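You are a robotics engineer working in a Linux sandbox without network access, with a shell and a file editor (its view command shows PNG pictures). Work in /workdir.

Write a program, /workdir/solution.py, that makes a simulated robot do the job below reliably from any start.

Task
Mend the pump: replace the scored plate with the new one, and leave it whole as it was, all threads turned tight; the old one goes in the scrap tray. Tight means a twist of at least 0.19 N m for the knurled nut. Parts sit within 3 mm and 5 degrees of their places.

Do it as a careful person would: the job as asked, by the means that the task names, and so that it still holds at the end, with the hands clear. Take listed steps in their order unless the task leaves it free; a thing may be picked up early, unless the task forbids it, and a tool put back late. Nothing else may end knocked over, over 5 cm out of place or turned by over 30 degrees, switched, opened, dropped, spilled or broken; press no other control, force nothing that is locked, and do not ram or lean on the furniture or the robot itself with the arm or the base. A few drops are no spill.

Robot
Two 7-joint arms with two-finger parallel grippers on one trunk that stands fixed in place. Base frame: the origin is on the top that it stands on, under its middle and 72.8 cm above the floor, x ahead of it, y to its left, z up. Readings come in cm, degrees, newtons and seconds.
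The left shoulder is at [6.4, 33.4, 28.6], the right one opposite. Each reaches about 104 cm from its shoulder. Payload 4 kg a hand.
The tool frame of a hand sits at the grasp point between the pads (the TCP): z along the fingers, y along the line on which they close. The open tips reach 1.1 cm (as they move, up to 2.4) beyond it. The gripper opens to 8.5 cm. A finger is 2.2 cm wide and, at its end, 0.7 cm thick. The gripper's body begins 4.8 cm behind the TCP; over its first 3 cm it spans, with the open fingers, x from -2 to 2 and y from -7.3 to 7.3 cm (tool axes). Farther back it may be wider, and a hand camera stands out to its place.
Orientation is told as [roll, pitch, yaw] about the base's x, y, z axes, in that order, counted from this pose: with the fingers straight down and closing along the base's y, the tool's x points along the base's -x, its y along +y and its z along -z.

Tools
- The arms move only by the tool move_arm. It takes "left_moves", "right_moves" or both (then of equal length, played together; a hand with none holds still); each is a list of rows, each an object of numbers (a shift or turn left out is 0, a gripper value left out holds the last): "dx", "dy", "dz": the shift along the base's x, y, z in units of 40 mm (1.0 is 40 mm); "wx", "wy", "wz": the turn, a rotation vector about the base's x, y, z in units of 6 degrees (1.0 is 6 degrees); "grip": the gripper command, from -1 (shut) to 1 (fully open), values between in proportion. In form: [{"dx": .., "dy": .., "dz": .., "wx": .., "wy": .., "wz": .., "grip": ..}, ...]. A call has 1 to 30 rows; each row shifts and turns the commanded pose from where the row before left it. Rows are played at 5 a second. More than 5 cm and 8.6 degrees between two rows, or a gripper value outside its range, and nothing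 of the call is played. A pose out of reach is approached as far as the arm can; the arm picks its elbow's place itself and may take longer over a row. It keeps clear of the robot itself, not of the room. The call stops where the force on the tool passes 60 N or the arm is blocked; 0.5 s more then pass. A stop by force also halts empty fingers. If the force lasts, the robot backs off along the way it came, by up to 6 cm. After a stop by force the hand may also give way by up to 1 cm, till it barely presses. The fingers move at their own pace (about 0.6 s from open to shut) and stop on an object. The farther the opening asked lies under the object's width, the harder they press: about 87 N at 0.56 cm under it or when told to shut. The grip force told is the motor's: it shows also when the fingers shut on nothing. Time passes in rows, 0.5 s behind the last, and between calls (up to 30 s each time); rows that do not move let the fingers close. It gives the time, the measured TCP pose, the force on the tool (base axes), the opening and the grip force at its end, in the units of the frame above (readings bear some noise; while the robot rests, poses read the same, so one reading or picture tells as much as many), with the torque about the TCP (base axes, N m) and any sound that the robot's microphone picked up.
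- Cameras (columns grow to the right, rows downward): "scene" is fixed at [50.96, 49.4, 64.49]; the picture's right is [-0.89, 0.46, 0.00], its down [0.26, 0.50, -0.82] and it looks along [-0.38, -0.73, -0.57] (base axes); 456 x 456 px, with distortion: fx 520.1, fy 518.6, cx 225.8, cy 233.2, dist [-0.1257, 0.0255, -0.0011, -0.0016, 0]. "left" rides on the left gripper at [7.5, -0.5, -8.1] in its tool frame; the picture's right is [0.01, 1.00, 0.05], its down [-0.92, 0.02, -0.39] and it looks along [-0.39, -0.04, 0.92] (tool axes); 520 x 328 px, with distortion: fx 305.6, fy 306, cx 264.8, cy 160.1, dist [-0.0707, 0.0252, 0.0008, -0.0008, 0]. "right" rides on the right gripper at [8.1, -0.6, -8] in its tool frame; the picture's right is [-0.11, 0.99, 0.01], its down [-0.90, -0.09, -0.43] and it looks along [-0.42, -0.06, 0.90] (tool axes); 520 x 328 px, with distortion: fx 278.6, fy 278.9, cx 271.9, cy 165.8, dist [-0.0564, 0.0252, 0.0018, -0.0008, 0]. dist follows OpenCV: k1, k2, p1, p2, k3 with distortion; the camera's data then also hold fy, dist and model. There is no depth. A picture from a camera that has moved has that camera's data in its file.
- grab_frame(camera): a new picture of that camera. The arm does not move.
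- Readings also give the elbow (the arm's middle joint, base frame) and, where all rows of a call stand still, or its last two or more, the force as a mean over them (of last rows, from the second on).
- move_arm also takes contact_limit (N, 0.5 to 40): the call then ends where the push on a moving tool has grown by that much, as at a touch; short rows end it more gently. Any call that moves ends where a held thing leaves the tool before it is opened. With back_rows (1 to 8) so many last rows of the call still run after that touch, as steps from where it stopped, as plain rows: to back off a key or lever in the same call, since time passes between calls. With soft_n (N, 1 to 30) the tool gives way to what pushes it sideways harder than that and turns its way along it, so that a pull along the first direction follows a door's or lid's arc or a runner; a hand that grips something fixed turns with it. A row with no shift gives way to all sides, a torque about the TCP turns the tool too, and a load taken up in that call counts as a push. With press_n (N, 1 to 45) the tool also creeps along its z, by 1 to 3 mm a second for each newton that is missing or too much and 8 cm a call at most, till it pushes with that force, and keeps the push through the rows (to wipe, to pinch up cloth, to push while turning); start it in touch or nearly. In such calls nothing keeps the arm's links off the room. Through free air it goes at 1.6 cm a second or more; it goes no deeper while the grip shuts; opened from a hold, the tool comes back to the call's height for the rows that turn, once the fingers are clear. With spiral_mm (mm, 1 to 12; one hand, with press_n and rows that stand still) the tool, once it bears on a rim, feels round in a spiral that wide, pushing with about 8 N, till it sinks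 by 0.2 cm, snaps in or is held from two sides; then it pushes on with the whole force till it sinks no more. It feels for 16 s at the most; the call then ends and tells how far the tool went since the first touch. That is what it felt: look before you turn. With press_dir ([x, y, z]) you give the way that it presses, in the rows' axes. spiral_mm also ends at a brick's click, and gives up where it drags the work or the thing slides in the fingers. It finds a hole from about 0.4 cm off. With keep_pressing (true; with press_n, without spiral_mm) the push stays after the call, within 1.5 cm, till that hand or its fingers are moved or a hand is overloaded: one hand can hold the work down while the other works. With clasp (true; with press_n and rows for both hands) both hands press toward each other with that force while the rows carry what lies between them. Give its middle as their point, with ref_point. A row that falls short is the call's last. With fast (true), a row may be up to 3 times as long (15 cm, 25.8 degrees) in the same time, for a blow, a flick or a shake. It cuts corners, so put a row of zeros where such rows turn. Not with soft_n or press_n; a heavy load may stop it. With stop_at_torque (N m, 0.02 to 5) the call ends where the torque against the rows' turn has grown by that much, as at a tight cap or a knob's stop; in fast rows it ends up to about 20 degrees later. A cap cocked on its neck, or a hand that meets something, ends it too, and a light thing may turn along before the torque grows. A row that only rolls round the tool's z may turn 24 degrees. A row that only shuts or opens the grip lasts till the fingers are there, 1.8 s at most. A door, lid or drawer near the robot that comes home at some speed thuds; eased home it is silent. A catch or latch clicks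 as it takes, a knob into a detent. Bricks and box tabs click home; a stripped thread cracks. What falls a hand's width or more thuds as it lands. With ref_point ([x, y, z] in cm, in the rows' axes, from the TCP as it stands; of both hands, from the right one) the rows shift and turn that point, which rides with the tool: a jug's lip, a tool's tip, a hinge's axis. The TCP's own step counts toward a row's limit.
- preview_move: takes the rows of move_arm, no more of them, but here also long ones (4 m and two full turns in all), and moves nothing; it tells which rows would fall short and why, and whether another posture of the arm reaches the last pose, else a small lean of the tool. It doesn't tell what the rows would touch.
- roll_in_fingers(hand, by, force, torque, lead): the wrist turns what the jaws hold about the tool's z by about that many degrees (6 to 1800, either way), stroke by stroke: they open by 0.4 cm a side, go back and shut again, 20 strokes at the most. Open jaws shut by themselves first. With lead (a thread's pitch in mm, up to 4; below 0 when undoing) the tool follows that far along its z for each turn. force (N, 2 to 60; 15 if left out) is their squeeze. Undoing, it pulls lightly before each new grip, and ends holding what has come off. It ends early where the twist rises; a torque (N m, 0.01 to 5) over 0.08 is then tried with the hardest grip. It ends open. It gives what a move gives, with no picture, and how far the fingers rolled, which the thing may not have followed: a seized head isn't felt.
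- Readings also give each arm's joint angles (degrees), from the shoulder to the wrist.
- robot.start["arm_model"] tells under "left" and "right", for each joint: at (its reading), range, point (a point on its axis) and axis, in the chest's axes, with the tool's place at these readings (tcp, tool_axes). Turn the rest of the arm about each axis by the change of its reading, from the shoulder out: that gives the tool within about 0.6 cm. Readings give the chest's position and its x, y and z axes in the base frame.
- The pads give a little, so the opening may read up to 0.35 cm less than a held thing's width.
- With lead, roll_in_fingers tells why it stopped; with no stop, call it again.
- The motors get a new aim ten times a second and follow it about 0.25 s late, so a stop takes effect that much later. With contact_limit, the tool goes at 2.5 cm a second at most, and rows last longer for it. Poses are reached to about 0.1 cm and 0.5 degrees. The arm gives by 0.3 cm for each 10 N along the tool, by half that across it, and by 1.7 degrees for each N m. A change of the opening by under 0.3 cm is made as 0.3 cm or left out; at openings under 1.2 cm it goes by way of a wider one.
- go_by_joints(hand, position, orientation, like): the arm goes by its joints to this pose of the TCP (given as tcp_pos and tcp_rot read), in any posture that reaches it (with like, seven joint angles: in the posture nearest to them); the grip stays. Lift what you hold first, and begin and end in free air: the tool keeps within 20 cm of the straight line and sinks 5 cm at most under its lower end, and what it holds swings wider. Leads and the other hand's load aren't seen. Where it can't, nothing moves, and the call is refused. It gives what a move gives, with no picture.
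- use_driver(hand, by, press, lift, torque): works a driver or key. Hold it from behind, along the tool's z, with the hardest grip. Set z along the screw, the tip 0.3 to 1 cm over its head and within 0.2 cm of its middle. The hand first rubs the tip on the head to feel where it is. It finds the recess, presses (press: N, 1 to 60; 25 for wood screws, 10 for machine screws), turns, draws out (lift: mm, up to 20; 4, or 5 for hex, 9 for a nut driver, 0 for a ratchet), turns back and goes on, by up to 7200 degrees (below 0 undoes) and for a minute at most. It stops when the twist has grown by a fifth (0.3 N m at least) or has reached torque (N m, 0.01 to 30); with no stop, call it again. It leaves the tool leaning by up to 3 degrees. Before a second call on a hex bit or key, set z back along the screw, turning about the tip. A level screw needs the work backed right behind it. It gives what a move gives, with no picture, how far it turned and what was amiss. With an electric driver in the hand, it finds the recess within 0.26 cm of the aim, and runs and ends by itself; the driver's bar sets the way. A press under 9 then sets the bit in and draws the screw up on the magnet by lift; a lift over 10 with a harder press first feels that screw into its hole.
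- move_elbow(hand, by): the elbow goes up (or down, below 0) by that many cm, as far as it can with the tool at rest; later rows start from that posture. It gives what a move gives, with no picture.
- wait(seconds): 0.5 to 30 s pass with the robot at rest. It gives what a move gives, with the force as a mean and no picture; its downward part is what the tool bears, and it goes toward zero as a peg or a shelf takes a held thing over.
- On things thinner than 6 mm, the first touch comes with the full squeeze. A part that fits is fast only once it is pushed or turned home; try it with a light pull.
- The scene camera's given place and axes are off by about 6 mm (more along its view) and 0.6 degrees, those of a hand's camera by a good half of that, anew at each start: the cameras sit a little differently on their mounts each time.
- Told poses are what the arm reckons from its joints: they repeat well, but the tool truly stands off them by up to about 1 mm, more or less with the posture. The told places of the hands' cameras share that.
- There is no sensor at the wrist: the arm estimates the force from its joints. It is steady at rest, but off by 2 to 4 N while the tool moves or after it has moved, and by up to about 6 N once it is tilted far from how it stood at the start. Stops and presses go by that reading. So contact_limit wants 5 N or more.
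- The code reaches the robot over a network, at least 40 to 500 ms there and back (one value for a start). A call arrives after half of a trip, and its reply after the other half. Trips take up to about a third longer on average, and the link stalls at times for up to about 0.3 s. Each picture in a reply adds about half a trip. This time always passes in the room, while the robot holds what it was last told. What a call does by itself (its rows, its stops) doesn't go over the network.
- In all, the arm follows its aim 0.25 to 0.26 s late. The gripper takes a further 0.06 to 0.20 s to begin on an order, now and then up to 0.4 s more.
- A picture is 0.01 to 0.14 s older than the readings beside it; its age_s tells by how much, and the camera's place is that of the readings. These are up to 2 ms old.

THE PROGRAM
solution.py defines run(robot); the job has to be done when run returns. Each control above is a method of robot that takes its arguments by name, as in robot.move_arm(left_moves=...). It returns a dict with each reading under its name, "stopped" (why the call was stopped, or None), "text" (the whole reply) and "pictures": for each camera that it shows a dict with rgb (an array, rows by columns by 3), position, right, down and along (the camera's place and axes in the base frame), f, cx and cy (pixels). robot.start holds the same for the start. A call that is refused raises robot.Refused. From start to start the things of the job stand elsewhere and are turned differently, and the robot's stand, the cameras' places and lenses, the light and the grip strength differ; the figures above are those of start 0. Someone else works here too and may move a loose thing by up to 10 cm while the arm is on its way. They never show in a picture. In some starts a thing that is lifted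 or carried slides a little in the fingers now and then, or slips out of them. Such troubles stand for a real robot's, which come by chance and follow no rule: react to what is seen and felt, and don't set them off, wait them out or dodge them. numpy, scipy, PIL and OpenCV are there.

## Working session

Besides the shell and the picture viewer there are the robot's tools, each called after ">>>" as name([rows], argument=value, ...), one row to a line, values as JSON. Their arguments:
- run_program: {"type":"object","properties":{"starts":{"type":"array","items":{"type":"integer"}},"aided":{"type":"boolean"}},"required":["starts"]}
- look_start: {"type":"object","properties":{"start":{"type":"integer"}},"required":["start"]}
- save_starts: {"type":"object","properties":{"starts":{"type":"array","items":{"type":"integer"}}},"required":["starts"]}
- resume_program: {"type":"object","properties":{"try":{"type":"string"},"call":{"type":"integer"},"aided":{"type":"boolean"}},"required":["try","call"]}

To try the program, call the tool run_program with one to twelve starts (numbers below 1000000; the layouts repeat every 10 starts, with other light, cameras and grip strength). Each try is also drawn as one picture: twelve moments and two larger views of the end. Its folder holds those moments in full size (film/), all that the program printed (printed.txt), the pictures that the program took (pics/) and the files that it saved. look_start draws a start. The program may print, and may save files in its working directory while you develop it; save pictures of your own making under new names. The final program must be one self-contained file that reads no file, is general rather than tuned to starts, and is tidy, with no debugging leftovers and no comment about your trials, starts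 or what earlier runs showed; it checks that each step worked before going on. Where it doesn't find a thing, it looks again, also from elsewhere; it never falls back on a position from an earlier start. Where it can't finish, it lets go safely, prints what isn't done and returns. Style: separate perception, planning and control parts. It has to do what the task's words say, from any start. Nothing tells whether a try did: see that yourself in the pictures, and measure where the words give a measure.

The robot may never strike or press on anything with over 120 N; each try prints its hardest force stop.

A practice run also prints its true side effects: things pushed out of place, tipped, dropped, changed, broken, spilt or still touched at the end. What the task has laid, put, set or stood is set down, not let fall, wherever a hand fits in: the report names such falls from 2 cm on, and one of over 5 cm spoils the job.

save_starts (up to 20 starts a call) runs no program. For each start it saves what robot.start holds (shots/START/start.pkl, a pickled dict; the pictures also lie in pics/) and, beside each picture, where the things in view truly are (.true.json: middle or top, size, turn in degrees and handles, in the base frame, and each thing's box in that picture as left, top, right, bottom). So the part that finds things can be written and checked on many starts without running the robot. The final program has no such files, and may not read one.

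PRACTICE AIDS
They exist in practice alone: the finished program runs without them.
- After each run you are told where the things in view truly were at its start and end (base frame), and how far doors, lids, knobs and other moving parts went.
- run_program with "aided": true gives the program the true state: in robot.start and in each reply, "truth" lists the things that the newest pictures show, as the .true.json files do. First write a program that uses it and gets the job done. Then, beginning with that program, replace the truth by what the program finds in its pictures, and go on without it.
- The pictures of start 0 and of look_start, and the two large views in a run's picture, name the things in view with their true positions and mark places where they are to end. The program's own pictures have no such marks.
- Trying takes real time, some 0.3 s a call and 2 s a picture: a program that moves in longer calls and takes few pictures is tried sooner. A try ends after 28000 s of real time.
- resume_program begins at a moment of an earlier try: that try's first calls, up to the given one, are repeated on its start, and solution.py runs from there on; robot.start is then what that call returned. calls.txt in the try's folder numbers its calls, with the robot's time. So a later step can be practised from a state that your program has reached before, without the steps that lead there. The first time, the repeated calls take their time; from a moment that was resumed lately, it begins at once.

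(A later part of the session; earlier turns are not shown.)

```bash
cd /workdir && cat src/p3_scene.py
```

```text
def calibrate(sightings, shape, pose, leeway):
    """Find how a camera truly sits, from the poses that a shape seems to have in its views.

    The shape stands upright near the pose, at the pose's height. The leeway is how far its size
    may be off. Gives the camera's correction, the shape's true pose and its relative size.
    """
    marks = [view.edges_of(shape, seen)[:, 0] for view, seen in sightings]
    pixels = [view.project(apply(seen, points)) for (view, seen), points in zip(sightings, marks)]

    def unpack(values):
        values = values * [0.3, 0.3, 0.4, 0.5, 0.5, 0.5, 1, 1, 3, leeway]
        return nudged(np.eye(4), values), shift(*values[6:8]) @ pose @ turn(z=values[8]), 1 + values[9]

    def misfit(values):
        correction, true_pose, size = unpack(values)
        gaps = [view.project(apply(true_pose, size * points), view.told_pose @ correction) - seen
                for (view, _), points, seen in zip(sightings, marks, pixels)]
        return np.concatenate([values, *[8 * gap.ravel() / np.sqrt(len(gap)) for gap in gaps]])

    return unpack(least_squares(misfit, np.zeros(10)).x)


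class Map:
    """The cells of all maps of the bench."""
    STEP = 0.4
    PLACES = lattice(np.arange(-50, 100, STEP), np.arange(-115, 115, STEP))
    SIZE = PLACES.shape[:2]

    @staticmethod
    def cells(points):
        return tuple(np.clip((points[..., k] - Map.PLACES[0, 0, k]) / Map.STEP + 0.5, 0, Map.SIZE[k] - 1).astype(int)
                     for k in (0, 1))

    @staticmethod
    def paint(layer, corners, value):
        cv2.fillConvexPoly(layer, cv2.convexHull(np.stack(Map.cells(corners)[::-1], -1).astype(np.int32)), value)

    @staticmethod
    def distance_to(mask):
        return distance_to(mask) * Map.STEP

    @staticmethod
    def relief(things, level):
        """The height of the topmost of the things at each cell."""
        layer = np.full(Map.SIZE, level, np.float32)
        bodies = [apply(thing.pose, prism.corners) for thing in things for prism in thing.shape.solids]
        for corners in sorted(bodies, key=lambda body: body[:, 2].max()):
            Map.paint(layer, corners, float(corners[:, 2].max()))
        return layer


def headroom(layer, poses, points):
    """The least height of the points over the layer of a map, at each of the poses."""
    placed = apply(poses, points)
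    return (placed[..., 2] - layer[Map.cells(placed)]).min(-1)


class BenchMap:
    """Where the bench ends, and where something unknown stands on it."""

    def __init__(self):
        self.inside = np.ones(Map.SIZE, bool)
        self.looks, self.plain = np.zeros(Map.SIZE), np.zeros(Map.SIZE)
        self.stand = np.zeros(Map.SIZE, np.float32)  # the heights of the leaflet's stand

    @property
    def cluttered(self):
        return (self.plain <= 0.4 * self.looks + 0.3) | (self.stand > 0)

    @property
    def free(self):
        opened = ndimage.binary_opening(self.inside & ~self.cluttered, np.ones((5, 5)))
        return large_patches(opened, 60 / Map.STEP ** 2)

    def heights(self):
        """How high the clutter may rise."""
        plain = large_patches(ndimage.binary_opening(~self.cluttered, np.ones((5, 5))), 60 / Map.STEP ** 2)
        return ~plain * np.minimum(1.5 + STAND_SLOPE * Map.distance_to(plain), STAND_HEIGHT)

    def find_stand(self, front):
        """Find the leaflet's stand by the long straight rim that it turns to the front. It leans back from there."""
        clutter, bare = self.cluttered & self.inside, self.free
        rims = Map.PLACES[clutter & (Map.distance_to(bare) < 0.5)]
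        best = 0.68
        for back, along in direction(np.arange(0, 360, 2)[:, None] + [0, 90]):
            lines = rims[(rims - front) @ back > 0, None] + np.linspace(-0.5, 0.5, 40)[:, None] * STAND_WIDTH * along
            backed = np.all([clutter[Map.cells(lines + depth * back)] for depth in (1, 3, 5)], 0)
            scores = (np.mean([backed & bare[Map.cells(lines - gap * back)] for gap in (0.5, 1.5, 2.5)], (0, 2))
                      + 0.1 * clutter[Map.cells(lines + 12 * back)].mean(1))
            if scores.max(initial=0) > best:
                best, offsets = scores.max(), Map.PLACES - lines[scores.argmax()].mean(0)
                depth = offsets @ back
                within = (depth > 0) & (depth < STAND_DEPTH) & (np.abs(offsets @ along) < STAND_WIDTH / 2 + 2.5)
                self.stand[:] = within * np.minimum(1.5 + STAND_SLOPE * depth, STAND_HEIGHT)

    def add(self, view, level, things):
        """Take in a view; near and steep looks count most, and what the known things hide not at all."""
        places = at_height(Map.PLACES, level)
        cells, distance = view.cells(places), length(places - view.eye)
        steep = distance < 2 * (view.eye[2] - level)
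        weight = view.sight_past(things)[cells] * steep * (60 / np.maximum(distance, 30)) ** 2
        self.looks += weight
        self.plain += weight * view.plain[cells]
        view.forget()

    def declare(self, things, margin, plain):
        mask = Map.distance_to(Map.relief(things, -np.inf) > -np.inf) <= margin
        self.looks[mask], self.plain[mask] = 8, 8 * plain

    def stations(self, near):
        """Places to look at for a search of the bench, the nearest first."""
        places = near[:2] + disc_of_points(96, 24)
        return places[Map.distance_to(self.free)[Map.cells(places)] < 7]

    def find_borders(self, views, level, anchors):
        """Find the rectangle of long straight edges round the anchors, which are on the bench."""
        places = Map.PLACES[::3, ::3]
        points = at_height(places, level)
        tones = np.array([np.log(cv2.GaussianBlur(view.image, (0, 0), 2.5)[view.cells(points)] + 0.1) for view in views])
        unseen = ndimage.binary_dilation([~view.sees(points) for view in views], np.ones((1, 3, 3)))
        slopes = np.array([np.ma.median(np.ma.array(slope, mask=np.repeat(unseen[..., None], 3, 3)), 0).filled(0)
                           for slope in np.gradient(tones, axis=(1, 2))])
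        normals = direction(np.arange(360))
        offsets = (anchors @ normals.T).max(0) + 4
        lengths = []
        for normal, offset in zip(normals, offsets):
            across, along = (length(np.tensordot(way, slopes, 1)) for way in (normal, normal[::-1] * [1, -1]))
            beyond = (places @ normal - offset) / (3 * Map.STEP)
            votes = beyond[(across > 0.009) & (across > 3 * along) & (beyond > 0)]
            lengths.append(3 * Map.STEP * np.bincount(votes.astype(int), minlength=1))
        first = np.reshape([found.max() for found in lengths], (4, 90)).sum(0).argmax()
        for side in range(first, 360, 90):
            borders = 3 * Map.STEP * np.flatnonzero(lengths[side] > max(30, 0.7 * lengths[side].max()))
            self.inside &= Map.PLACES @ normals[side] < offsets[side] + (borders[0] if len(borders) else 5)


@dataclass(eq=False)
class Thing:
    name: str
    shape: Shape = None
    pose: np.ndarray = None

    @property
    def centre(self):
        return apply(self.pose, self.shape.middle[None])[0]


ROBOT = Thing("robot", Shape(TRUNK), np.eye(4))


@dataclass(eq=False)
class Part(Thing):
    design: Design = None
    scale: float = 1.0
    state: str = "seated"  # or "loose", "held", "lost"
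    spin: float = 0.0  # how it was turned in its seat
    fell: bool = False  # since it was last held

    @property
    def is_round(self):
        return bool(self.design.tipped)

    @property
    def is_nut(self):
        return self.design.prisms is NUT

    @property
    def width(self):
        return self.design.width * self.scale

    @property
    def wriggle(self):
        """By how many degrees it is wriggled for each cm that it is moved to and fro."""
        return 50 if self.is_round else 6

    @property
    def seat(self):
        return frame(self.design.seat[:3, :3], self.design.seat[:3, 3] * self.scale) @ turn(z=self.spin)

    def width_in(self, grasps):
        """Its size between the fingers: across it, or from face to face."""
        return np.where(np.abs(grasps[..., 2, 1]) > 0.7, self.shape.height, self.width)

    def twins(self, pose):
        """The poses in which it looks the same as in this one, which comes first."""
        return pose @ turn(z=np.arange(0, 360, self.design.period))

    def twin_near(self, pose, other):
        return min(self.twins(pose), key=lambda twin: difference(twin, other)[1])


# How far a pose may be off in a fit: along x, y and z, and about them.
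FLAT = (0.5, 0.5, 0.02, 0, 0, 5)
FIXED = (0.01, 0.01, 0, 0, 0, 0)
STEADY = (0.3, 0.3, 0.05, 1, 1, 4)
FREE = (0.7, 0.7, 0.7, 10, 10, 10)
# The support from which a match is worth a closer look, is believed where it was expected, is believed
# anywhere, and needs no rival tried.
HINTED, SEEN, SURE, BEYOND_DOUBT = 0.2, 0.33, 0.48, 0.6


def distinct(matches, gap):
    """The matches worth a closer look, but for those that lie within the gap of an earlier one."""
    kept = []
    for match in matches:
        if match.support > HINTED and all(difference(match.pose, other.pose)[0] > gap for other in kept):
            kept.append(match)
    return kept


class Scene:
    """What is known of the things on the bench."""

    def __init__(self):
        self.level, self.scale = 0.0, 1.0
        self.bench = BenchMap()
        self.pump, self.tray = Thing("pump"), Thing("scrap tray")
        self.parts = {name: Part(name, design=design) for name, design in DESIGNS.items()}
        self.parts["new plate"].state = "lost"
        self.assemblies = {}
        self.resize(1.0)

    def resize(self, factor):
        self.scale *= factor
        self.assemblies.clear()
        self.pump.shape = Shape([prism.scaled(self.scale) for prism in PUMP_BASE])
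        for part in self.parts.values():
            part.scale, part.shape = self.scale, Shape([prism.scaled(self.scale) for prism in part.design.prisms])

    def parts_that_are(self, *states):
        return [part for part in self.parts.values() if part.state in states]

    def things(self, without=()):
        """All that stands in a known place."""
        things = [self.pump, self.tray, *self.parts_that_are("seated", "loose")]
        return [thing for thing in things if thing.pose is not None and thing not in without]

    def around(self, pose, without):
        """The things that may hide something at this pose."""
        near = [thing for thing in self.things() if length(thing.centre - pose[:3, 3]) < thing.shape.radius + 9]
        return [thing for thing in near + self.parts_that_are("held") if thing not in without]

    @property
    def over_pump(self):
        """The parts that may hide the pump, but don't sit in it."""
        return [part for part in self.parts_that_are("loose", "held") if length((part.centre - self.pump.centre)[:2]) < 7
                or part.state == "held"]

    @property
    def assembly(self):
        """The pump with what sits in it, as one shape."""
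        seated = tuple(self.parts_that_are("seated"))
        if seated not in self.assemblies:
            prisms = [prism.placed(part.seat) for part in seated for prism in part.shape.prisms]
            self.assemblies[seated] = Shape(self.pump.shape.prisms + prisms)
        return self.assemblies[seated]

    def map_bench(self, views, things):
        """Map the bench anew, with these things known to stand on it."""
        things, self.bench = [ROBOT, *things], BenchMap()
        anchors = np.vstack([*COLUMNS.values(), *[thing.centre[:2] for thing in things]])
        self.bench.find_borders([view for view in views if view.eye[2] > 45], self.level, anchors)
        for view in views:
            self.bench.add(view, self.level, things)
        self.bench.declare(things, 1.0, True)
        self.bench.find_stand((ROBOT if self.pump.pose is None else self.pump).centre[:2])
        self.gauge_clutter()

    def gauge_clutter(self):
        """Reckon how high the clutter may be. What lies round the new plate is its rest."""
        heights, plate = self.bench.heights(), self.parts["new plate"]
        if plate.pose is not None:
            heights = np.where(length(Map.PLACES - plate.centre[:2]) < 16, np.minimum(heights, REST_HEIGHT), heights)
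        self.clutter = np.maximum(heights, self.bench.stand).astype(np.float32)

    def note_obstacle(self, part, pose):
        """Something unknown kept the part from coming down at this pose."""
        self.bench.declare([replace(part, pose=pose)], 0, False)

    def note_spin(self, part):
        """Keep how a round part is turned in its seat, so that it goes back the same."""
        if part.is_round and part.state == "seated":
            part.spin = heading(inverse(self.pump.pose @ part.design.seat) @ part.pose)
            self.assemblies.clear()

    def drop(self, part, pose):
        """Take a part to have fallen straight down from this pose."""
        seat = self.seat_of(part)
        level = Map.relief(self.things([part]), self.level)[Map.cells(pose[:3, 3])]
        if length((pose - seat)[:2, 3]) < 0.3:
            level = seat[2, 3] + THREAD_LENGTH * part.is_nut
        part.pose, part.state, part.fell = shift(z=level - pose[2, 3]) @ pose, "lost", True

    def on_bench(self, pose):
        return shift(*pose[:2, 3], self.level) @ turn(z=heading(pose))

    def stand_pump(self, pose):
        """Take the pump to stand here, with its parts in their seats."""
        self.pump.pose = pose
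        for part in self.parts_that_are("seated"):
            part.pose = pose @ part.seat

    def forget_pump(self):
        for thing in [self.pump, *self.parts_that_are("seated")]:
            thing.pose = None

    def move_pump(self, pose):
        motion = pose @ inverse(self.pump.pose)
        for thing in [self.pump, *self.parts_that_are("seated")]:
            thing.pose = motion @ thing.pose

    def seat_of(self, part):
        """Where the part belongs. The idler's teeth have to follow the drive gear's."""
        seat, drive = self.pump.pose @ part.seat, self.parts["drive gear"]
        if part.name == "idler gear" and drive.state == "seated":
            drive_seat = self.seat_of(drive)
            return seat @ turn(z=heading(inverse(drive.twin_near(drive.pose, drive_seat)) @ drive_seat))
        return seat

    def rise_of(self, part):
        return part.pose[2, 3] - self.seat_of(part)[2, 3]

    def is_in_seat(self, part):
        """Whether the part is home; a nut may still be high on its stud."""
        offset = part.pose[:2, 3] - self.seat_of(part)[:2, 3]
        allowed = THREAD_LENGTH + 0.25 if part.is_nut else 0.25
        return length(offset) < 0.3 and abs(self.rise_of(part)) < allowed and tilt(part.pose) < 5

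    def is_at(self, part, place):
        if place == "seat" or part.state != "loose":
            return place == "seat" and part.state == "seated"
        if place == "bench":
            apart = length(apply(self.pump.pose, self.pump.shape.hull) - apply(part.pose, part.shape.hull)[:, None])
            return tilt(part.pose) < 8 and part.pose[2, 3] < self.level + 0.5 and apart.min() > 1
        corners = apply(inverse(self.tray.pose) @ part.pose, part.shape.corners)
        return np.all(np.abs(corners) < self.tray.shape.corners.max(0))

    def sightings(self, shape, views, level, yaws):
        """Poses where several distant views seem to show a shape, the likeliest first."""
        places = at_height(Map.PLACES[::3, ::3], level)
        seen = np.array([view.sees(places + UP) for view in views])
        votes = (seen & np.array([view.colours[shape.colour][view.cells(places + UP)] >= 1 for view in views])).sum(0)
        places = places[distance_to((votes >= 2) & (votes > 0.3 * seen.sum(0))) < 3.5]
        matches = []
        for view in views:
            matches += [fit(shape, pose, [view], (1, 1, 0.05, 3, 3, 5), reach=7)
                        for pose in search(shape, [view], places, turn(z=yaws), 3 * Map.STEP, 2)]
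            view.forget()

        def backing(match):
            return sum(other.support ** 3 for other in matches if difference(match.pose, other.pose)[0] < 4)

        return [match.pose for match in distinct(sorted(matches, key=lambda match: -backing(match) * match.support), 6)]

    def match_pump(self, view, radius, yaws, spread):
        """The best match of the whole pump near its known pose."""
        places = at_height(self.pump.pose[:2, 3] + disc_of_points(radius, 0.7), self.level)
        starts = search(self.assembly, [view], places, turn(z=heading(self.pump.pose) + np.array(yaws)), 0.7, 2)
        return best_of(improved(Match(start, 0), self.assembly, [view], spread, self.over_pump) for start in starts)

    def pump_sightings(self, views):
        """The pump's pose as each of the views shows it. While it is whole, they also tell which way round it is."""
        found = [(view, self.match_pump(view, 3, (-4, 0, 4), FREE)) for view in views]
        found = [(view, match.pose) for view, match in found if match.support > SURE]
        ways = (0, 180) if self.parts["coupling"].state == "seated" else (0,)
        matches = max(([fit(self.assembly, pose @ turn(z=way), [view], FREE) for view, pose in found] for way in ways),
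                      key=lambda group: sum(match.support for match in group))
        return [(view, match.pose) for (view, _), match in zip(found, matches)]

    def spot_pump(self, view):
        """Update the pump's pose. The parts have play, so the last word is the base's own edges'."""
        match = fit(self.assembly, self.on_bench(self.pump.pose), [view], FLAT, self.over_pump)
        if match.support < SURE:
            match = improved(match, self.assembly, [view], (0.8, 0.8, 0.02, 0, 0, 8), self.over_pump)
        if match.support < SURE:
            match = best_of([match, self.match_pump(view, 11, np.arange(-60, 61, 6), FLAT)])
        if match.support < SEEN:
            return False
        self.move_pump(match.pose)
        around = self.around(match.pose, [self.pump])
        self.move_pump(fit(self.pump.shape, match.pose, [view], (0.05, 0.05, 0.01, 0, 0, 0.3), around, 3).pose)
        return True

    def shows_pump(self, view):
        """Whether what little may show of the pump past a held plate is where it is expected."""
        match = fit(self.assembly, self.pump.pose, [view], FLAT, self.over_pump)
        return match.support > HINTED and np.all(np.array(difference(match.pose, self.pump.pose)) < (0.15, 1))

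    def pump_stands_flat(self, view):
        match = fit(self.assembly, self.pump.pose, [view], FREE, self.over_pump)
        return match.support > SEEN and np.all(np.array(difference(match.pose, self.pump.pose)) < (0.3, 1.5))

    def match_in_seat(self, part, view):
        """The best match of the part upright on its studs or its pin, at about its known height."""
        seat = self.seat_of(part)
        around = self.around(seat, [part])
        spins = [0] if part.is_nut or not part.is_round else np.arange(0, part.design.period, 9)
        rises = [0, -0.15, 0.15] if part.is_nut else [0]
        starts = [shift(*seat[:2, 3], part.pose[2, 3] + rise) @ turn(z=heading(part.twin_near(seat, part.pose)) + spin)
                  for spin in spins for rise in rises]
        spread = (0.02, 0.02, 0.3, 0, 0, 0) if part.is_nut else (0.1, 0.1, 0.03, 0, 0, 5)
        return best_of(fit(part.shape, start, [view], spread, around, 4) for start in starts)

    def ground_for(self, part):
        """The map of the heights that the part could lie at. A small one fits under overhangs."""
        relief = Map.relief(self.things([part, *self.parts_that_are("loose")]), self.level)
        return ndimage.grey_erosion(relief, 3) if part.is_round else relief

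    def at_rest(self, part, eye):
        """The part resting on level ground, where it would look much the same to the eye."""
        tilts = np.array([0, 180, *(part.design.tipped or [90])])
        righting = turn(*unit(np.cross(UP, part.pose[:3, 2] + [1e-6, 0, 0])) * min(tilts - tilt(part.pose), key=abs))
        resting = replace(part, pose=standing(part.shape, righting @ part.pose[None])[0])
        level, ray = self.ground_for(part)[Map.cells(part.centre)], part.centre - eye
        place = eye + ray * (level + resting.centre[2] - eye[2]) / ray[2]
        return replace(part, pose=shift(*place[:2], level) @ resting.pose)

    def can_lie(self, part, around):
        """Whether the part would rest on something here. The leaflet's drawings and the old plate's scores don't count."""
        corners, cell = apply(part.pose, part.shape.corners), Map.cells(part.centre)
        under = Map.relief(around, self.level)[Map.cells(np.vstack([apply(part.pose, part.shape.hull), part.centre]))]
        highest = max(under.max() + 0.8, self.level + 4 * (self.clutter[cell] > 0 or not part.is_round))
        core = apply(part.pose, part.shape.core)
        sunk = np.any([thing.shape.contains(apply(inverse(thing.pose), core)) for thing in [*around, ROBOT]], 0)
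        on_scores = any(thing.name == "scored plate" and length(thing.centre - part.centre) < 3.2 for thing in around)
        return (self.level - (0.3 if part.is_round else 0.7) < corners[:, 2].min() < highest and sunk.mean() < 0.2
                and self.bench.stand[cell] < 10 and not (part.is_nut and on_scores))

    def match_loose(self, part, start, views):
        """The match of the part from this pose on, if it can lie there; on level ground if that fits."""
        around = self.around(start, [part])
        free = improved(fit(part.shape, start, views, FREE, around), part.shape, views, FREE, around)
        resting = self.at_rest(replace(part, pose=free.pose), np.mean([view.eye for view in views], 0))
        spins = turn(z=np.arange(0, part.design.period, 20 if part.is_round else 180))
        level = best_of(fit(part.shape, resting.pose @ spin, views, FLAT, around, pivot=shift(*resting.centre))
                        for spin in spins)
        matches = [level, free] if level.support > 0.85 * free.support else [free, level]
        return next((match for match in matches if self.can_lie(replace(part, pose=match.pose), around)), best_of([]))

    def locate(self, part, views, near, radius):
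        """The best matches of the part in some views, within the radius of a point.

        The smaller the radius, the more of the ways in which it may lie are tried in full.
        """
        blinded = [view.without(self.things([part])) for view in views]
        ground, matches = self.ground_for(part), []
        for attitudes, step in likely_attitudes(part):
            step, count, per_place = (step, 9, 3) if radius > 3 else (0.6 * step, 16, 16)
            places = near[:2] + disc_of_points(radius, step)
            places = places[self.bench.inside[Map.cells(places)] & (self.bench.stand[Map.cells(places)] < 10)]
            starts = search(part.shape, blinded, at_height(places, ground[Map.cells(places)]),
                            standing(part.shape, attitudes), step, count, ground, per_place)
            if not matches and length((near - self.seat_of(part)[:3, 3])[:2]) < 1.5:  # it may be stuck on its pins
                starts += list(shift(z=np.arange(4)) @ self.seat_of(part))
            for start in starts:
                match = self.match_loose(part, start, views)
                own = fit(part.shape, match.pose, blinded, FIXED, self.around(start, [part]))
                matches.append(Match(match.pose, np.sqrt(match.support * own.support)))
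            if best_of(matches).support > BEYOND_DOUBT:
                break
        return distinct(sorted(matches, key=lambda match: -match.support), 4)

    def place(self, part, pose):
        part.pose = pose if part.pose is None else part.twin_near(pose, part.pose)
        part.state = "seated" if self.is_in_seat(part) else "loose"

    def spot(self, part, view):
        """Update the part's pose and state from a close view. Tells whether it was seen about where it was."""
        if length((part.pose - self.seat_of(part))[:2, 3]) < 1 and tilt(part.pose) < 10:
            match = self.match_in_seat(part, view)
        else:
            around = self.around(part.pose, [part])
            if len(view.edges_of(part.shape, part.pose, around)) < 36:  # it is all but hidden from here
                return True
            match = fit(part.shape, part.pose, [view], STEADY, around, pivot=shift(*part.centre))
        needed = HINTED if part.state == "seated" else SEEN
        if match.support < (HINTED if part.state == "seated" else BEYOND_DOUBT):
            rival = self.match_loose(part, part.pose, [view])
            if rival.support > max(match.support + 0.08, SEEN):
                match = rival
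        if match.support > needed:
            self.place(part, match.pose)
        return match.support > needed

    def spot_neighbours(self, part, views):
        """Update the poses of the loose parts that a fallen one may have struck."""
        for other in self.parts_that_are("loose"):
            if other is not part and length(other.centre - part.centre) < 16:
                unmoved = fit(other.shape, other.pose, views, STEADY, self.around(other.pose, [other]))
                if unmoved.support < SEEN:
                    moved = best_of(self.locate(other, views, other.centre, 8))
                    if moved.support > SURE:
                        self.place(other, moved.pose)

    def spot_held(self, part, view, tool):
        """Update the pose of a part in the fingers, where it may have slid or swung. Tells whether it was seen.

        One picture tells depth badly, so the less a part is likely to have moved in a way, the better that has to fit.
        """
        pads = tool @ shift(z=fingertip(part.width_in(inverse(part.pose) @ tool)) - part.design.pinch)
        spin = 0 if part.is_nut else 5 if part.is_round else 1

        def or_slid(match, asides, sinks, swings, sideways):
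            slid = best_of(fit(part.shape, shift(z=-sink) @ pads @ shift(aside) @ turn(y=swing) @ inverse(pads) @ part.pose,
                               [view], (sideways, 0.1, 0.5, 2, 8, spin), reach=8, pivot=pads)
                           for aside, sink, swing in itertools.product(asides, sinks, swings))
            return slid if slid.support > match.support + 0.04 else match

        match = fit(part.shape, part.pose, [view], (0.1, 0.1, 0.03, 0.2, 0.3, spin), pivot=pads)
        match = or_slid(match, [0], (0, 0.25, 0.5, 0.8), (0, -8, 8), 0.1 if part.is_round else 0.5)
        if match.support < SURE:
            match = or_slid(match, (0, -0.4, 0.4), (0, 0.4), (0, -8, 8), 0.5)
        if match.support > HINTED:
            part.pose = match.pose
        return match.support > HINTED

    def spot_tray(self, views):
        """Find the tray as the rectangle over which the views show red, both at its foot and at its rim."""
        levels = np.array([at_height(Map.PLACES, self.level + height) for height in (0, TRAY_HEIGHT)])
        seen = np.array([view.sees(levels).all(0) for view in views])
        red = (seen & np.array([ndimage.binary_fill_holes(view.colours["red"])[view.cells(levels)].all(0)
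                                for view in views])).sum(0)
        mask = ndimage.binary_opening(ndimage.binary_closing(red > 0.5 * seen.sum(0), np.ones((5, 5))), np.ones((3, 3)))
        found = []
        for outline in cv2.findContours(mask.astype(np.uint8), cv2.RETR_EXTERNAL, cv2.CHAIN_APPROX_SIMPLE)[0]:
            outline = Map.PLACES[outline[:, 0, 1], outline[:, 0, 0]].astype(np.float32)
            centre, sides, yaw = cv2.minAreaRect(outline)
            if 16 < max(sides) < 32 and 8 < min(sides) < 20 and cv2.contourArea(outline) > 0.6 * np.prod(sides):
                found.append((shift(*centre, self.level) @ turn(z=yaw + 90 * np.argmax(sides)), sorted(sides)[::-1]))
        if found:
            self.tray.pose, sides = min(found, key=lambda item: difference(item[0], self.pump.pose)[0])
            self.tray.shape = tray_shape(*sides)
        return bool(found)


def likely_attitudes(part):
    """The ways in which a part can lie, the likelier first, each with the spacing of the places to try."""
    if part.is_round:
        spins = turn(z=np.arange(0, part.design.period, 15 if part.design.period < 100 else 30))
        tips = [turn(z=yaw) @ turn(y=tip) for yaw in range(0, 360, 15) for tip in part.design.tipped]
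        return [(np.vstack([spins, turn(x=180) @ spins, *[tip @ spins[::2] for tip in tips]]), 0.4)]
    leans = [turn(y=pitch) @ turn(x=roll) for pitch in range(-40, 41, 20) for roll in (0, 25, 50, 70, 90)]
    return [(turn(z=np.arange(0, 180, 6)), 0.7), (np.vstack([turn(z=np.arange(0, 360, 10)) @ lean for lean in leans]), 1.0)]


def standing(shape, attitudes):
    x, y, _ = apply(attitudes, shape.middle[None])[:, 0].T
    return shift(-x, -y, -apply(attitudes, shape.corners)[..., 2].min(1)) @ attitudes
```

```bash
cd /workdir && cat src/p4_plan.py
```

```text
# ======================================================================================
# Planning
# ======================================================================================
# Costs are weighed against each other as cm of travel; what can't be done costs infinitely much.

def ramp(value, easy, limit):
    """A cost that is nil up to the easy value, grows toward the limit, and is infinite past it."""
    share = (value - easy) / (limit - easy)
    return np.where(share > 1, np.inf, 20 * np.maximum(share, 0) ** 2)


def wrist_of(hand, tools):
    """The wrist's place from the shoulder."""
    return tools[..., :3, 3] - WRIST_TO_TCP * tools[..., :3, 2] - at_height(COLUMNS[hand], SHOULDER_LEVEL)


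def twist_of(hand, tools):
    """The way that the hand's camera faces, from the way that the arm points."""
    return wrapped(heading(tools @ FINGERS_DOWN) - bearing(wrist_of(hand, tools)))


def posture_cost(hand, tools):
    """How near the arm comes to its limits, and to the trunk, with its elbow up."""
    wrist = wrist_of(hand, tools)
    span, outward = length(wrist), unit(wrist[..., :2])
    kink = np.arccos(np.clip((FOREARM ** 2 + span ** 2 - UPPER_ARM ** 2) / (2 * FOREARM * span), -1, 1))
    slope = np.arcsin(wrist[..., 2] / span) - kink
    forearm = at_height(outward * np.cos(slope)[..., None], np.sin(slope))
    bend = np.degrees(np.arccos(np.clip((forearm * tools[..., :3, 2]).sum(-1), -1, 1)))
    other = sum(COLUMNS.values()) - COLUMNS[hand]
    to_pole, to_column = (length(place - outward * np.clip(outward @ place, 0, length(wrist[..., :2]))[..., None])
                          for place in (-COLUMNS[hand], other - COLUMNS[hand]))
    gripper = apply(tools, np.array([[2.0, 0.0, -9.0]]))[..., 0, :2] - other
    lean = tilt(tools @ FINGERS_DOWN)
    return (ramp(span, 29, 25.5) + ramp(span, 69.5, 72.3) + ramp(bend, 24, 11) + ramp(bend, 100, 114)
            + ramp(np.abs(twist_of(hand, tools)) + lean / 2, 135, 165) + ramp(np.abs(bearing(wrist)), 140, 170)
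            + ramp(to_pole, 9, 5.5) + ramp(to_column, 14, 10.5) + ramp(length(gripper), 14.8, 13.8)
            + ramp(lean, 45, 62) + 0.3 * lean)


def finger_points(opening):
    """Points on the ends of the fingers, in the tool's frame."""
    inner, tip = opening / 2, fingertip(opening)
    profile = [(inner, tip), (inner + 0.7, tip), (inner + 1.1, tip - 1.9), (inner + 1.55, tip - 2.9),
               (inner + 2.0, tip - 3.8), (inner + 2.6, tip - 4.4), (inner + 3.1, tip - 5.0)]
    return np.array([(x, side * y, z) for x in np.linspace(-1.1, 1.1, 4) for side in (-1, 1) for y, z in profile])


WRIST_POINTS = np.vstack([at_height(4.8 * direction(np.arange(0, 360, 45)), z) for z in (-9.0, -17.0, -26.0, -35.0)])
HAND_POINTS = np.vstack([  # the gripper's body, the cameras, and the wrist
    at_height(lattice([-2.0, 2.0], np.linspace(-7.3, 7.3, 9)), -4.8).reshape(-1, 3),
    at_height(lattice(np.linspace(4.5, 10.3, 4), [-2.0, 0.0, 2.0]), -6.8).reshape(-1, 3),
    at_height(lattice([7.2], [-4.6, 4.6]), -13.5).reshape(-1, 3),
    WRIST_POINTS,
])
TO_TRUNK = Map.distance_to(Map.relief([ROBOT], 0) > 100)


def widened(layer, radius):
    size = 2 * round(radius / Map.STEP) + 1
    return cv2.dilate(layer, cv2.getStructuringElement(cv2.MORPH_ELLIPSE, (size, size)))


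class Terrain:
    """What the tool has to keep clear of: the known things, and as much as unknown clutter could rise."""

    def __init__(self, scene, without=(), ghosts=()):
        bench = scene.bench
        self.known = Map.relief([*scene.things(without), *ghosts, ROBOT], scene.level)
        self.near = widened(self.known, 0.8)
        self.clutter = scene.level + widened(scene.clutter, 1.6)
        self.tops = widened(np.where(self.known < 100, self.known, scene.level), 1.2)
        self.feared = np.maximum(self.tops, self.clutter)
        self.room = Map.distance_to(~bench.free | (self.known > scene.level + 0.1))
        self.inland = Map.distance_to(~bench.inside) - Map.distance_to(bench.inside)

    def cost(self, hand, tools, opening):
        """The cost of having the tool at each of these poses."""
        costs = np.array(posture_cost(hand, tools))
        usable, fingers = np.isfinite(costs), finger_points(opening)
        hand_in, wrist_in = (np.maximum(1.5 - headroom(self.clutter, tools[usable], points), 0)
                             for points in (HAND_POINTS, WRIST_POINTS))
        costs[usable] += (ramp(headroom(self.known, tools[usable], fingers), -0.1, -0.35)
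                          + 5 * (headroom(self.near, tools[usable], fingers) < -0.35)
                          + ramp(headroom(self.near, tools[usable], HAND_POINTS), 1.2, 0.3)
                          + 4 * hand_in + ramp(hand_in, 9.5, 15.5) + 5 * wrist_in ** 2)
        return costs

    def opening_at(self, tool, width):
        """How wide the fingers can stand at this pose, round something of this width."""
        roomy = widened(self.known, Map.STEP)
        gaps = [gap for gap in (1.6, 2.4) if headroom(roomy, tool, finger_points(width + gap)) > -0.1]
        return min(width + max(gaps, default=0.9), FULLY_OPEN)

    def above(self, tools, opening, load, wary=True):
        """The tool's poses, raised till the hand and its load are clear of the things; if wary, of clutter too."""
        points = np.vstack([finger_points(opening), HAND_POINTS, load])
        return shift(z=np.maximum(1.5 - headroom(self.feared if wary else self.tops, tools, points), 0)) @ tools

    def route(self, hand, start, goal, opening, load):
        """The tool's way to a goal: round the arm's own column, and over what stands between.

        A load may slip, so it stays low, and over bare bench where it can.
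        """
        best, least = None, np.inf
        for bulge in disc_of_points(22, 5.5):
            tools = swing(hand, start, goal, bulge)
            if len(load):
                tools[1:-1, 2, 3] = 0
            heights = self.above(tools, opening, load)[:, 2, 3]
            tools[:, 2, 3] = ndimage.maximum_filter1d(ndimage.grey_closing(heights, 9), 3)
            way, under = np.vstack([[start], tools, [goal]]), Map.cells(tools[:, :3, 3])
            hand_gaps, load_gaps = (ramp(TO_TRUNK[Map.cells(apply(tools[1:-1], points))].min(1, initial=9), 3, 0.1)
                                    for points in (HAND_POINTS, load))
            strain = np.minimum(hand_gaps, 100).sum() + np.minimum(posture_cost(hand, tools[2:-2]), 1000).max(initial=0)
            risk = 2 * heights.max() + (self.room[under] < 1).sum() + 0.1 * np.maximum(8 - self.inland[under], 0).sum()
            cost = length(np.diff(way[:, :3, 3], axis=0)).sum() + load_gaps.sum() + strain + risk * (1 if len(load) else 0.1)
            if cost < least:
                best, least = way, cost
        return best


def swing(hand, start, goal, bulge):
    """Close poses from the start to the goal as the arm's joints would pass them, but for a sideways bulge."""
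    ends = np.array([start, goal])
    wrists, twists = wrist_of(hand, ends)[:, :2], twist_of(hand, ends)
    azimuths = bearing(wrists)
    leans = turn(z=-azimuths) @ ends @ FINGERS_DOWN @ turn(z=-twists)
    values = np.column_stack([length(wrists), azimuths, twists, ends[:, 2, 3],
                              Rotation.from_matrix(leans[:, :3, :3]).as_rotvec(degrees=True)])
    count = 3 + int(np.abs(values[1] - values[0]) @ [1, 1, 0.15, 0, 0.3, 0.3, 0] + 2 * length(bulge))
    radius, azimuth, twist, height, *lean = np.linspace(*values, count).T
    tools = turn(z=azimuth) @ turn(*lean) @ turn(z=twist) @ FINGERS_DOWN
    wrists = COLUMNS[hand] + radius[:, None] * direction(azimuth) + np.outer(np.sin(np.linspace(0, np.pi, count)), bulge)
    tools[:, :3, 3] = at_height(wrists + WRIST_TO_TCP * tools[:, :2, 2], height)
    return tools


def upper_side(part, up):
    """The bearing, in its own frame, of the side of a tipped part that points most along a vector."""
    if part.is_round:
        return bearing(up) * (length(up[:2]) > 0.08)
    return np.copysign(90, up[1])


def grasps_of(part, spins=range(0, 360, 15), leans=None):
    """The ways to take the part across, and their costs. The hand can lean about the line on which it closes.

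    Where room is short, the fingers may hold a thick plate by its upper part, and a round part by their corners.
    """
    design = part.design
    if part.is_round:
        leans = leans or (np.arange(-180, 180, 7.5) if tilt(part.pose) > 20 else np.arange(-45, 46, 15))
        choices = spins, leans, [0], [0], [0, 0.5, -0.5] if tilt(part.pose) > 20 else [0]
    else:
        choices = [0, 180], np.arange(-40, 41, 5), [0, 2, -2, 4, -4], {0, max(part.shape.height - 0.7, 0)}, [0]
    spin, lean, along, shallow, aside = np.array(list(itertools.product(*choices)), float).T
    pinch, (cosine, sine) = np.where(aside, 0.3, design.pinch), direction(lean).T
    low, high = design.grip_level * part.scale, design.grip_top * part.scale
    depth = pinch * np.abs(cosine) + 1.1 * np.abs(sine)
    level = low + depth + shallow
    if part.is_round:
        level = np.where(cosine > -0.3, np.minimum(level, high - 0.45), np.maximum(high - depth - 0.1, low + 0.3))
    grasps = (shift(along, 0, level) @ turn(z=spin) @ turn(y=lean) @ FINGERS_DOWN
              @ shift(aside, 0, pinch - fingertip(part.width)))
    x, y, z = apply(inverse(grasps), part.shape.corners).T
    clash = ((np.abs(x) < 1.05) & (np.abs(y) > part.width / 2 + 0.15) & (z < fingertip(part.width) - 0.05)).any(0)
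    return grasps[~clash], (0.7 * np.abs(lean) + 3 * along ** 2 + 30 * shallow + 40 * np.abs(aside))[~clash]


def face_grasps_of(part, side):
    """The ways to take a part that has this side up from face to face, and their costs."""
    alongs, leans = ([0], range(-30, 31, 15)) if part.is_round else ([0, 2, -2, 4, -4], range(-40, 41, 10))
    along, lean = np.array(list(itertools.product(alongs, leans)), float).T
    tip = -0.6 if part.is_round else part.width / 2 - 1.2
    on_side = turn(y=-90) @ turn(z=-side) @ shift(*-part.shape.middle)
    grasps = (inverse(on_side) @ shift(0, along, tip) @ turn(x=lean) @ turn(z=[90, -90])[:, None] @ FINGERS_DOWN
              @ shift(z=-fingertip(part.shape.height)))
    return grasps.reshape(-1, 4, 4), np.tile(150 + 0.7 * np.abs(lean) + 3 * along ** 2, 2)


@dataclass
class Move:
    """One carry of a part: by which hand, held how, and to where."""
    cost: float
    hand: str = None
    grasp: np.ndarray = None
    goal: np.ndarray = None
    place: str = None  # "seat", "tray" or "bench"; none for a slide or a shove


def cheapest(moves):
    return min(moves, key=lambda move: move.cost, default=Move(np.inf))


class Planner:
    """Chooses hands, grasps, viewpoints and places on the bench."""
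    CHANGE_OF_HANDS, CHANGE_OF_GRASP, TURNED_ROUND = 25, 70, 120

    def __init__(self, scene):
        self.scene = scene
        self.reserved = {}  # room on the bench that is kept for a part
        self.refused = []  # poses of a hand where something went wrong

    def costs(self, terrain, hand, tools, opening):
        costs = terrain.cost(hand, tools, opening)
        for other, pose in self.refused:
            alike = (length((tools - pose)[..., :2, 3]) < 3) & (length((tools - pose)[..., :3, 0]) < 0.4)
            costs = costs + 40 * alike * (other == hand)
        return costs

    def holding_costs(self, terrain, hand, part, poses, grasps):
        """The cost of each of the grasps of a part, at a pose or at each of several."""
        tools, widths = poses[..., None, :, :] @ grasps, part.width_in(grasps)
        costs = np.zeros(tools.shape[:-2])
        for width in np.unique(widths):
            costs[..., widths == width] = self.costs(terrain, hand, tools[..., widths == width, :, :], width + 0.9)
        return costs

    def bare_spot(self, hand, tool):
        """The tool's pose for a touch of the bare bench near the pump, with the fingers nearly shut."""
        terrain = Terrain(self.scene)
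        places = Map.PLACES[::5, ::5][terrain.room[::5, ::5] > 0]
        facings = turn(z=bearing(places - COLUMNS[hand]) + twist_of(hand, tool))
        tools = shift(*places.T, self.scene.level + fingertip(3.0)) @ facings @ FINGERS_DOWN
        costs = (self.costs(terrain, hand, tools, 3.0) + length(places - self.scene.pump.centre[:2])
                 + ramp(terrain.room[Map.cells(places)], 8, 4))
        return tools[costs.argmin()]

    def viewpoint(self, hand, tool, mount, load, target, distance, facing=None):
        """The cost and the tool's pose of a look at the target, past any load; if it can be, from a given side."""
        aim = unit(np.array([0.55 * bool(len(load)), 0, 1]))
        facings = np.arange(0, 360, 15.0)
        leans = turn(*disc_of_points(38, 12.5).T)
        attitudes = (leans[:, None] @ turn(z=facings) @ FINGERS_DOWN).reshape(-1, 4, 4)
        terrain, options = Terrain(self.scene), []
        wanted = heading(tool @ FINGERS_DOWN) if facing is None else facing
        for farther in (0, 5, 12):
            aimed_at = apply(attitudes @ mount, aim[None] * (distance + farther))[:, 0]
            tools = shift(*(target - aimed_at).T) @ attitudes
            raised = terrain.above(tools, FULLY_OPEN, load)[:, 2, 3] - tools[:, 2, 3]
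            costs = (self.costs(terrain, hand, tools, FULLY_OPEN) + 2 * farther + 6 * raised
                     + (0.04 if facing is None else 0.3) * np.abs(wrapped(heading(tools @ FINGERS_DOWN) - wanted)))
            options.append((costs.min(), shift(z=raised[costs.argmin()]) @ tools[costs.argmin()]))
        return min(options, key=lambda option: option[0])

    def goals(self, part, place):
        """The poses that the part may end in, in its seat or in the tray, and their costs."""
        if place == "seat":
            poses = part.twins(self.scene.seat_of(part))
            return poses, self.TURNED_ROUND * (np.arange(len(poses)) > 0) * (not part.is_nut)
        tray = self.scene.tray
        x, y, yaw, half_turn = np.array(list(itertools.product(range(-2, 3), (-0.5, 0, 0.5), (-6, 0, 6), (0, 180)))).T
        poses = shift(x, y, TRAY_WALL) @ turn(z=yaw + half_turn)
        leeway = (tray.shape.corners.max(0) - np.abs(apply(poses, part.shape.corners)))[..., :2].min((1, 2))
        return tray.pose @ poses, ramp(leeway, 2.5, 1.0) + np.abs(x) + 4 * np.abs(y) + 0.5 * np.abs(yaw)

    def berths(self, part, terrain, near, side):
        """Poses on the free bench for the part, and their costs.

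        One that has tipped this side up may be let go aslant, to settle by itself, or be laid on its side first.
        """
        slants, slant_costs = np.array([(0, 0)] if tilt(part.pose) < 40 else [(0, 0), (50, 40)] if not part.is_round
                                       else [(0, 0), (14, 20), (28, 60), (90, 110), (180, 300)]).T
        yaws = np.arange(0, 360, 30 if part.is_round else 15) + heading(part.pose) + side
        attitudes = standing(part.shape, (turn(z=yaws)[:, None] @ turn(y=-slants) @ turn(z=-side)).reshape(-1, 4, 4))
        places = Map.PLACES[::5, ::5][terrain.room[::5, ::5] > 3]
        haul, brink = (1.0, 20) if part.is_round else (0.5, 10)  # what can roll stays near, and well inland
        hurdles = widened(terrain.clutter, 3)
        costs = (sum(haul * length(places - point[:2]) + hurdles[Map.cells(np.linspace(point[:2], places, 30))].max(0)
                     for point in near)
                 + np.maximum(brink - terrain.inland[Map.cells(places)], 0)
                 + np.maximum(10 - TO_TRUNK[Map.cells(places)], 0) + 2 * np.maximum(COLUMNS["left"][0] - places[:, 0], 0))
        poses = shift(*places.T, self.scene.level)[:, None] @ attitudes
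        room = np.column_stack([terrain.room[Map.cells(places[:, None] + hull[:, :2])].min(1)
                                for hull in apply(attitudes, part.shape.hull)])
        costs = (costs[:, None] + ramp(room, 5, 1.5) + np.tile(slant_costs, len(yaws))).ravel()
        usable = np.argsort(costs)[:np.isfinite(costs).sum()]
        return poses.reshape(-1, 4, 4)[usable], costs[usable]

    def move(self, part, place, hand_in_use, grasp=None, gone=()):
        """The next carry that brings the part toward a place; by way of the bench, if one grasp won't do.

        A part that is already held comes with its grasp. For a later carry, some things will be gone.
        """
        terrain = Terrain(self.scene, [part, *gone])

        def departures_with(spins):
            if grasp is not None:
                return {hand_in_use: (grasp[None], np.zeros(1))}
            ways, costs = map(np.concatenate, zip(grasps_of(part, spins), face_grasps_of(part, spins[0])))
            return {hand: shortlist(ways, costs + self.holding_costs(terrain, hand, part, part.pose, ways)
                                    + self.CHANGE_OF_HANDS * (hand != hand_in_use)) for hand in COLUMNS}

        side = upper_side(part, part.pose[2])
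        departures = departures_with(side + np.arange(0, 360, 15))
        best, arrivals, near = Move(np.inf), None, [part.centre]
        if place != "bench" and tilt(part.pose) < 40:
            goals, goal_costs = shortlist(*self.goals(part, place), 90)
            best = cheapest(self.carries(terrain, part, departures, goals, goal_costs, place))
            grasps, grasp_costs = grasps_of(part)
            arrivals = {hand: shortlist(grasps, grasp_costs + self.CHANGE_OF_GRASP + (
                self.holding_costs(terrain, hand, part, goals, grasps) + goal_costs[:, None]).min(0))
                for hand in COLUMNS}
            near.append(goals[0, :3, 3])
        elif part.is_round and tilt(part.pose) >= 40:  # it is turned over in the plane of its easiest grasp
            easiest = min(departures.values(), key=lambda departure: departure[1][0])[0][0]
            side = bearing(0.01 * easiest[:, 0] - easiest[:, 2])
            departures = departures_with([side, side + 180])
            onward = grasps_of(part, [side, side + 180], [0, 37.5, -52.5, -67.5, 127.5, -150])
            arrivals = dict.fromkeys(COLUMNS, shortlist(*onward, 36))
        ghosts = [ghost for other, ghost in self.reserved.items() if other is not part]
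        for kept_free in (ghosts, []):
            if best.cost > (self.CHANGE_OF_GRASP if kept_free is ghosts else 1000):
                berths = self.berths(part, Terrain(self.scene, [part], kept_free), near, side)
                best = cheapest([best, self.by_bench(terrain, part, departures, *berths, arrivals)])
        return best

    def carries(self, terrain, part, departures, goals, goal_costs, place):
        """The best carry to each of the goals."""
        moves = [[Move(np.inf)] for _ in goals]
        for hand, (grasps, grasp_costs) in departures.items():
            costs = self.holding_costs(terrain, hand, part, goals, grasps) + grasp_costs + goal_costs[:, None]
            for options, goal, row in zip(moves, goals, costs):
                options.append(Move(row.min(), hand, grasps[row.argmin()], goal, place))
        return [cheapest(options) for options in moves]

    def by_bench(self, terrain, part, departures, berths, berth_costs, arrivals):
        """The best carry to a berth from where one of the arrivals, if any are given, can take the part on."""
        best = Move(np.inf)
        unavoidable = sum(min(costs[0] for _, costs in leg.values()) for leg in (departures, arrivals) if leg)
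        for first in range(0, len(berths), 200):
            goals, costs = berths[first:first + 200], berth_costs[first:first + 200]
            if costs[0] + unavoidable >= best.cost:
                break
            if arrivals:
                costs = np.array([move.cost for move in self.carries(terrain, part, arrivals, goals, costs, "bench")])
            best = cheapest([best, *self.carries(terrain, part, departures, goals, costs, "bench")])
        return best

    def reserve(self, errands, hand):
        """Keep room on the bench for the parts that will need it on their way. Tells whether there is a way for all."""
        self.reserved.clear()
        moves = []
        for part, place in errands:
            moves.append(self.move(part, place, hand, gone=self.scene.parts_that_are("seated")))
            if moves[-1].place == "bench":
                fingers = [] if part.is_round else [block(3, part.width + 4, 0, 1, "grey")]
                self.reserved[part] = Thing(part.name, Shape(part.shape.solids + fingers), moves[-1].goal)
        return all(np.isfinite(move.cost) for move in moves)

    def strokes(self, terrain, hand, nut, pose):
        """The tool's poses along the longest turn that a hand can give a nut at this pose, anticlockwise."""
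        facings = bearing(pose[:2, 3] - COLUMNS[hand]) + np.arange(-150, 151, 6)
        height = nut.design.grip_level * nut.scale + fingertip(nut.width)
        tools = shift(*pose[:3, 3] + UP * height) @ turn(z=facings) @ FINGERS_DOWN
        tools = tools[longest_run(self.costs(terrain, hand, tools, nut.width + 0.9) < 35)]
        spare = max(len(tools) - 41, 0) // 2
        return tools[spare:spare + 41]

    def station_cost(self, terrain, hand, pose):
        """How awkward it would be for one hand to work upright on the pump at this pose."""
        cost = 0
        for part in map(self.scene.parts.get, ("first nut", "second nut", "scored plate")):
            if part.is_nut:
                tools = self.strokes(terrain, hand, part, pose @ part.seat)
                cost += ramp(len(tools), 30, 15)
            else:
                tools = pose @ part.seat @ shortlist(*grasps_of(part), 2)[0]
            lifted = shift(z=[0, 9])[:, None] @ tools
            cost += self.costs(terrain, hand, lifted, part.width + 0.9).max(0).min(initial=np.inf)
        return cost

    def station(self):
        """The hand that is to work on the pump, and where the pump should stand for it."""
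        pump = self.scene.pump
        terrain = Terrain(self.scene, [pump, *self.scene.parts_that_are("seated")])
        changes = sorted(itertools.product(disc_of_points(12, 1.5), range(-45, 46, 15)),
                         key=lambda change: 2 * length(change[0]) + 0.3 * abs(change[1]))
        best = Move(np.inf)
        for offset, yaw in changes:
            pose, effort = shift(*offset) @ pump.pose @ turn(z=yaw), 2 * length(offset) + 0.3 * abs(yaw)
            effort += 20 * (effort > 0)
            if effort >= best.cost:
                break
            option = cheapest(Move(effort + self.station_cost(terrain, hand, pose), hand, goal=pose) for hand in COLUMNS)
            if option.cost < best.cost and (not effort or self.can_slide(terrain, pose, option.hand)):
                best = option
        return best

    def can_slide(self, terrain, goal, hand):
        pump = self.scene.pump
        room = terrain.room[Map.cells(apply(between(pump.pose, goal, np.linspace(0, 1, 6)), pump.shape.hull))].min(1)
        return room.min() >= min(room[0], 2) - 0.5 and np.isfinite(self.slide(terrain, goal, hand).cost)

    def slide(self, terrain, goal, hand_in_use):
        """How to slide the closed pump to a pose by its cover."""
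        cover, poses = self.scene.parts["cover"], between(self.scene.pump.pose, goal, np.linspace(0, 1, 6))
        grasps, grasp_costs = grasps_of(cover)
        options = []
        for hand in COLUMNS:
            costs = self.holding_costs(terrain, hand, cover, poses @ cover.seat, grasps).max(0) + grasp_costs
            options.append(Move(costs.min() + self.CHANGE_OF_HANDS * (hand != hand_in_use), hand,
                                grasps[costs.argmin()], goal))
        return cheapest(options)

    def shove(self, part, hand_in_use):
        """How the fingertips can bring a hemmed-in part toward open bench: from behind it, or by bearing on its top."""
        terrain, hull = Terrain(self.scene, [part]), apply(part.pose, part.shape.hull)
        walls = (terrain.known > hull[:, 2].min() + 0.4) | ~self.scene.bench.free
        room = Map.distance_to(walls) - Map.distance_to(~walls)
        to_part = Map.distance_to(Map.relief([part], -np.inf) > -np.inf)
        top = apply(part.pose, 2 * part.shape.middle[None])[0] if tilt(part.pose) < 50 else part.centre + UP * part.width / 2
        attitudes = (turn(*disc_of_points(30, 15).T)[:, None] @ turn(z=np.arange(0, 360, 30)) @ FINGERS_DOWN
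                     @ shift(z=-fingertip(NEARLY_SHUT))).reshape(-1, 4, 4)
        options = []
        for angle, distance in itertools.product(heading(part.pose) + np.arange(0, 360, 15), (3, 6, 10)):
            way = at_height(direction(angle), 0.0)
            rooms = np.minimum(room[Map.cells(hull + np.linspace(0, distance, 8)[:, None, None] * way)], 3)
            from_trunk = np.minimum(TO_TRUNK[Map.cells(part.centre + np.outer([0, distance], way))], 16)
            gain = (rooms[-1] - rooms[0]).mean() + (rooms[-1].min() - rooms[0].min()) / 2 + np.diff(from_trunk)[0] / 7
            if gain <= 0 or rooms.min() < min(rooms[0].min(), 0.5) - 0.5:
                continue
            trail = part.centre - np.arange(0, 12, 0.2)[:, None] * way
            behind = trail[np.argmax(to_part[Map.cells(trail)] > 1.6)]
            behind[2] = hull[:, 2].min()
            for touch, reach, doubt in ((behind, distance + 0.5, 0), (top, distance, 15)):
                tools = shift(*(touch + np.outer([0, reach / 2, reach], way)).T)[:, None] @ turn(z=angle) @ attitudes
                for hand in COLUMNS:
                    costs = self.costs(terrain, hand, tools, NEARLY_SHUT).max(0) + doubt + 2 * distance - 25 * gain
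                    options.append(Move(costs.min() + self.CHANGE_OF_HANDS * (hand != hand_in_use), hand,
                                        inverse(part.pose) @ tools[0, costs.argmin()], shift(*reach * way) @ part.pose))
        return cheapest(options)


def shortlist(poses, costs, count=30):
    best = np.argsort(costs, kind="stable")[:max(1, min(count, np.isfinite(costs).sum()))]
    return poses[best], costs[best]
```

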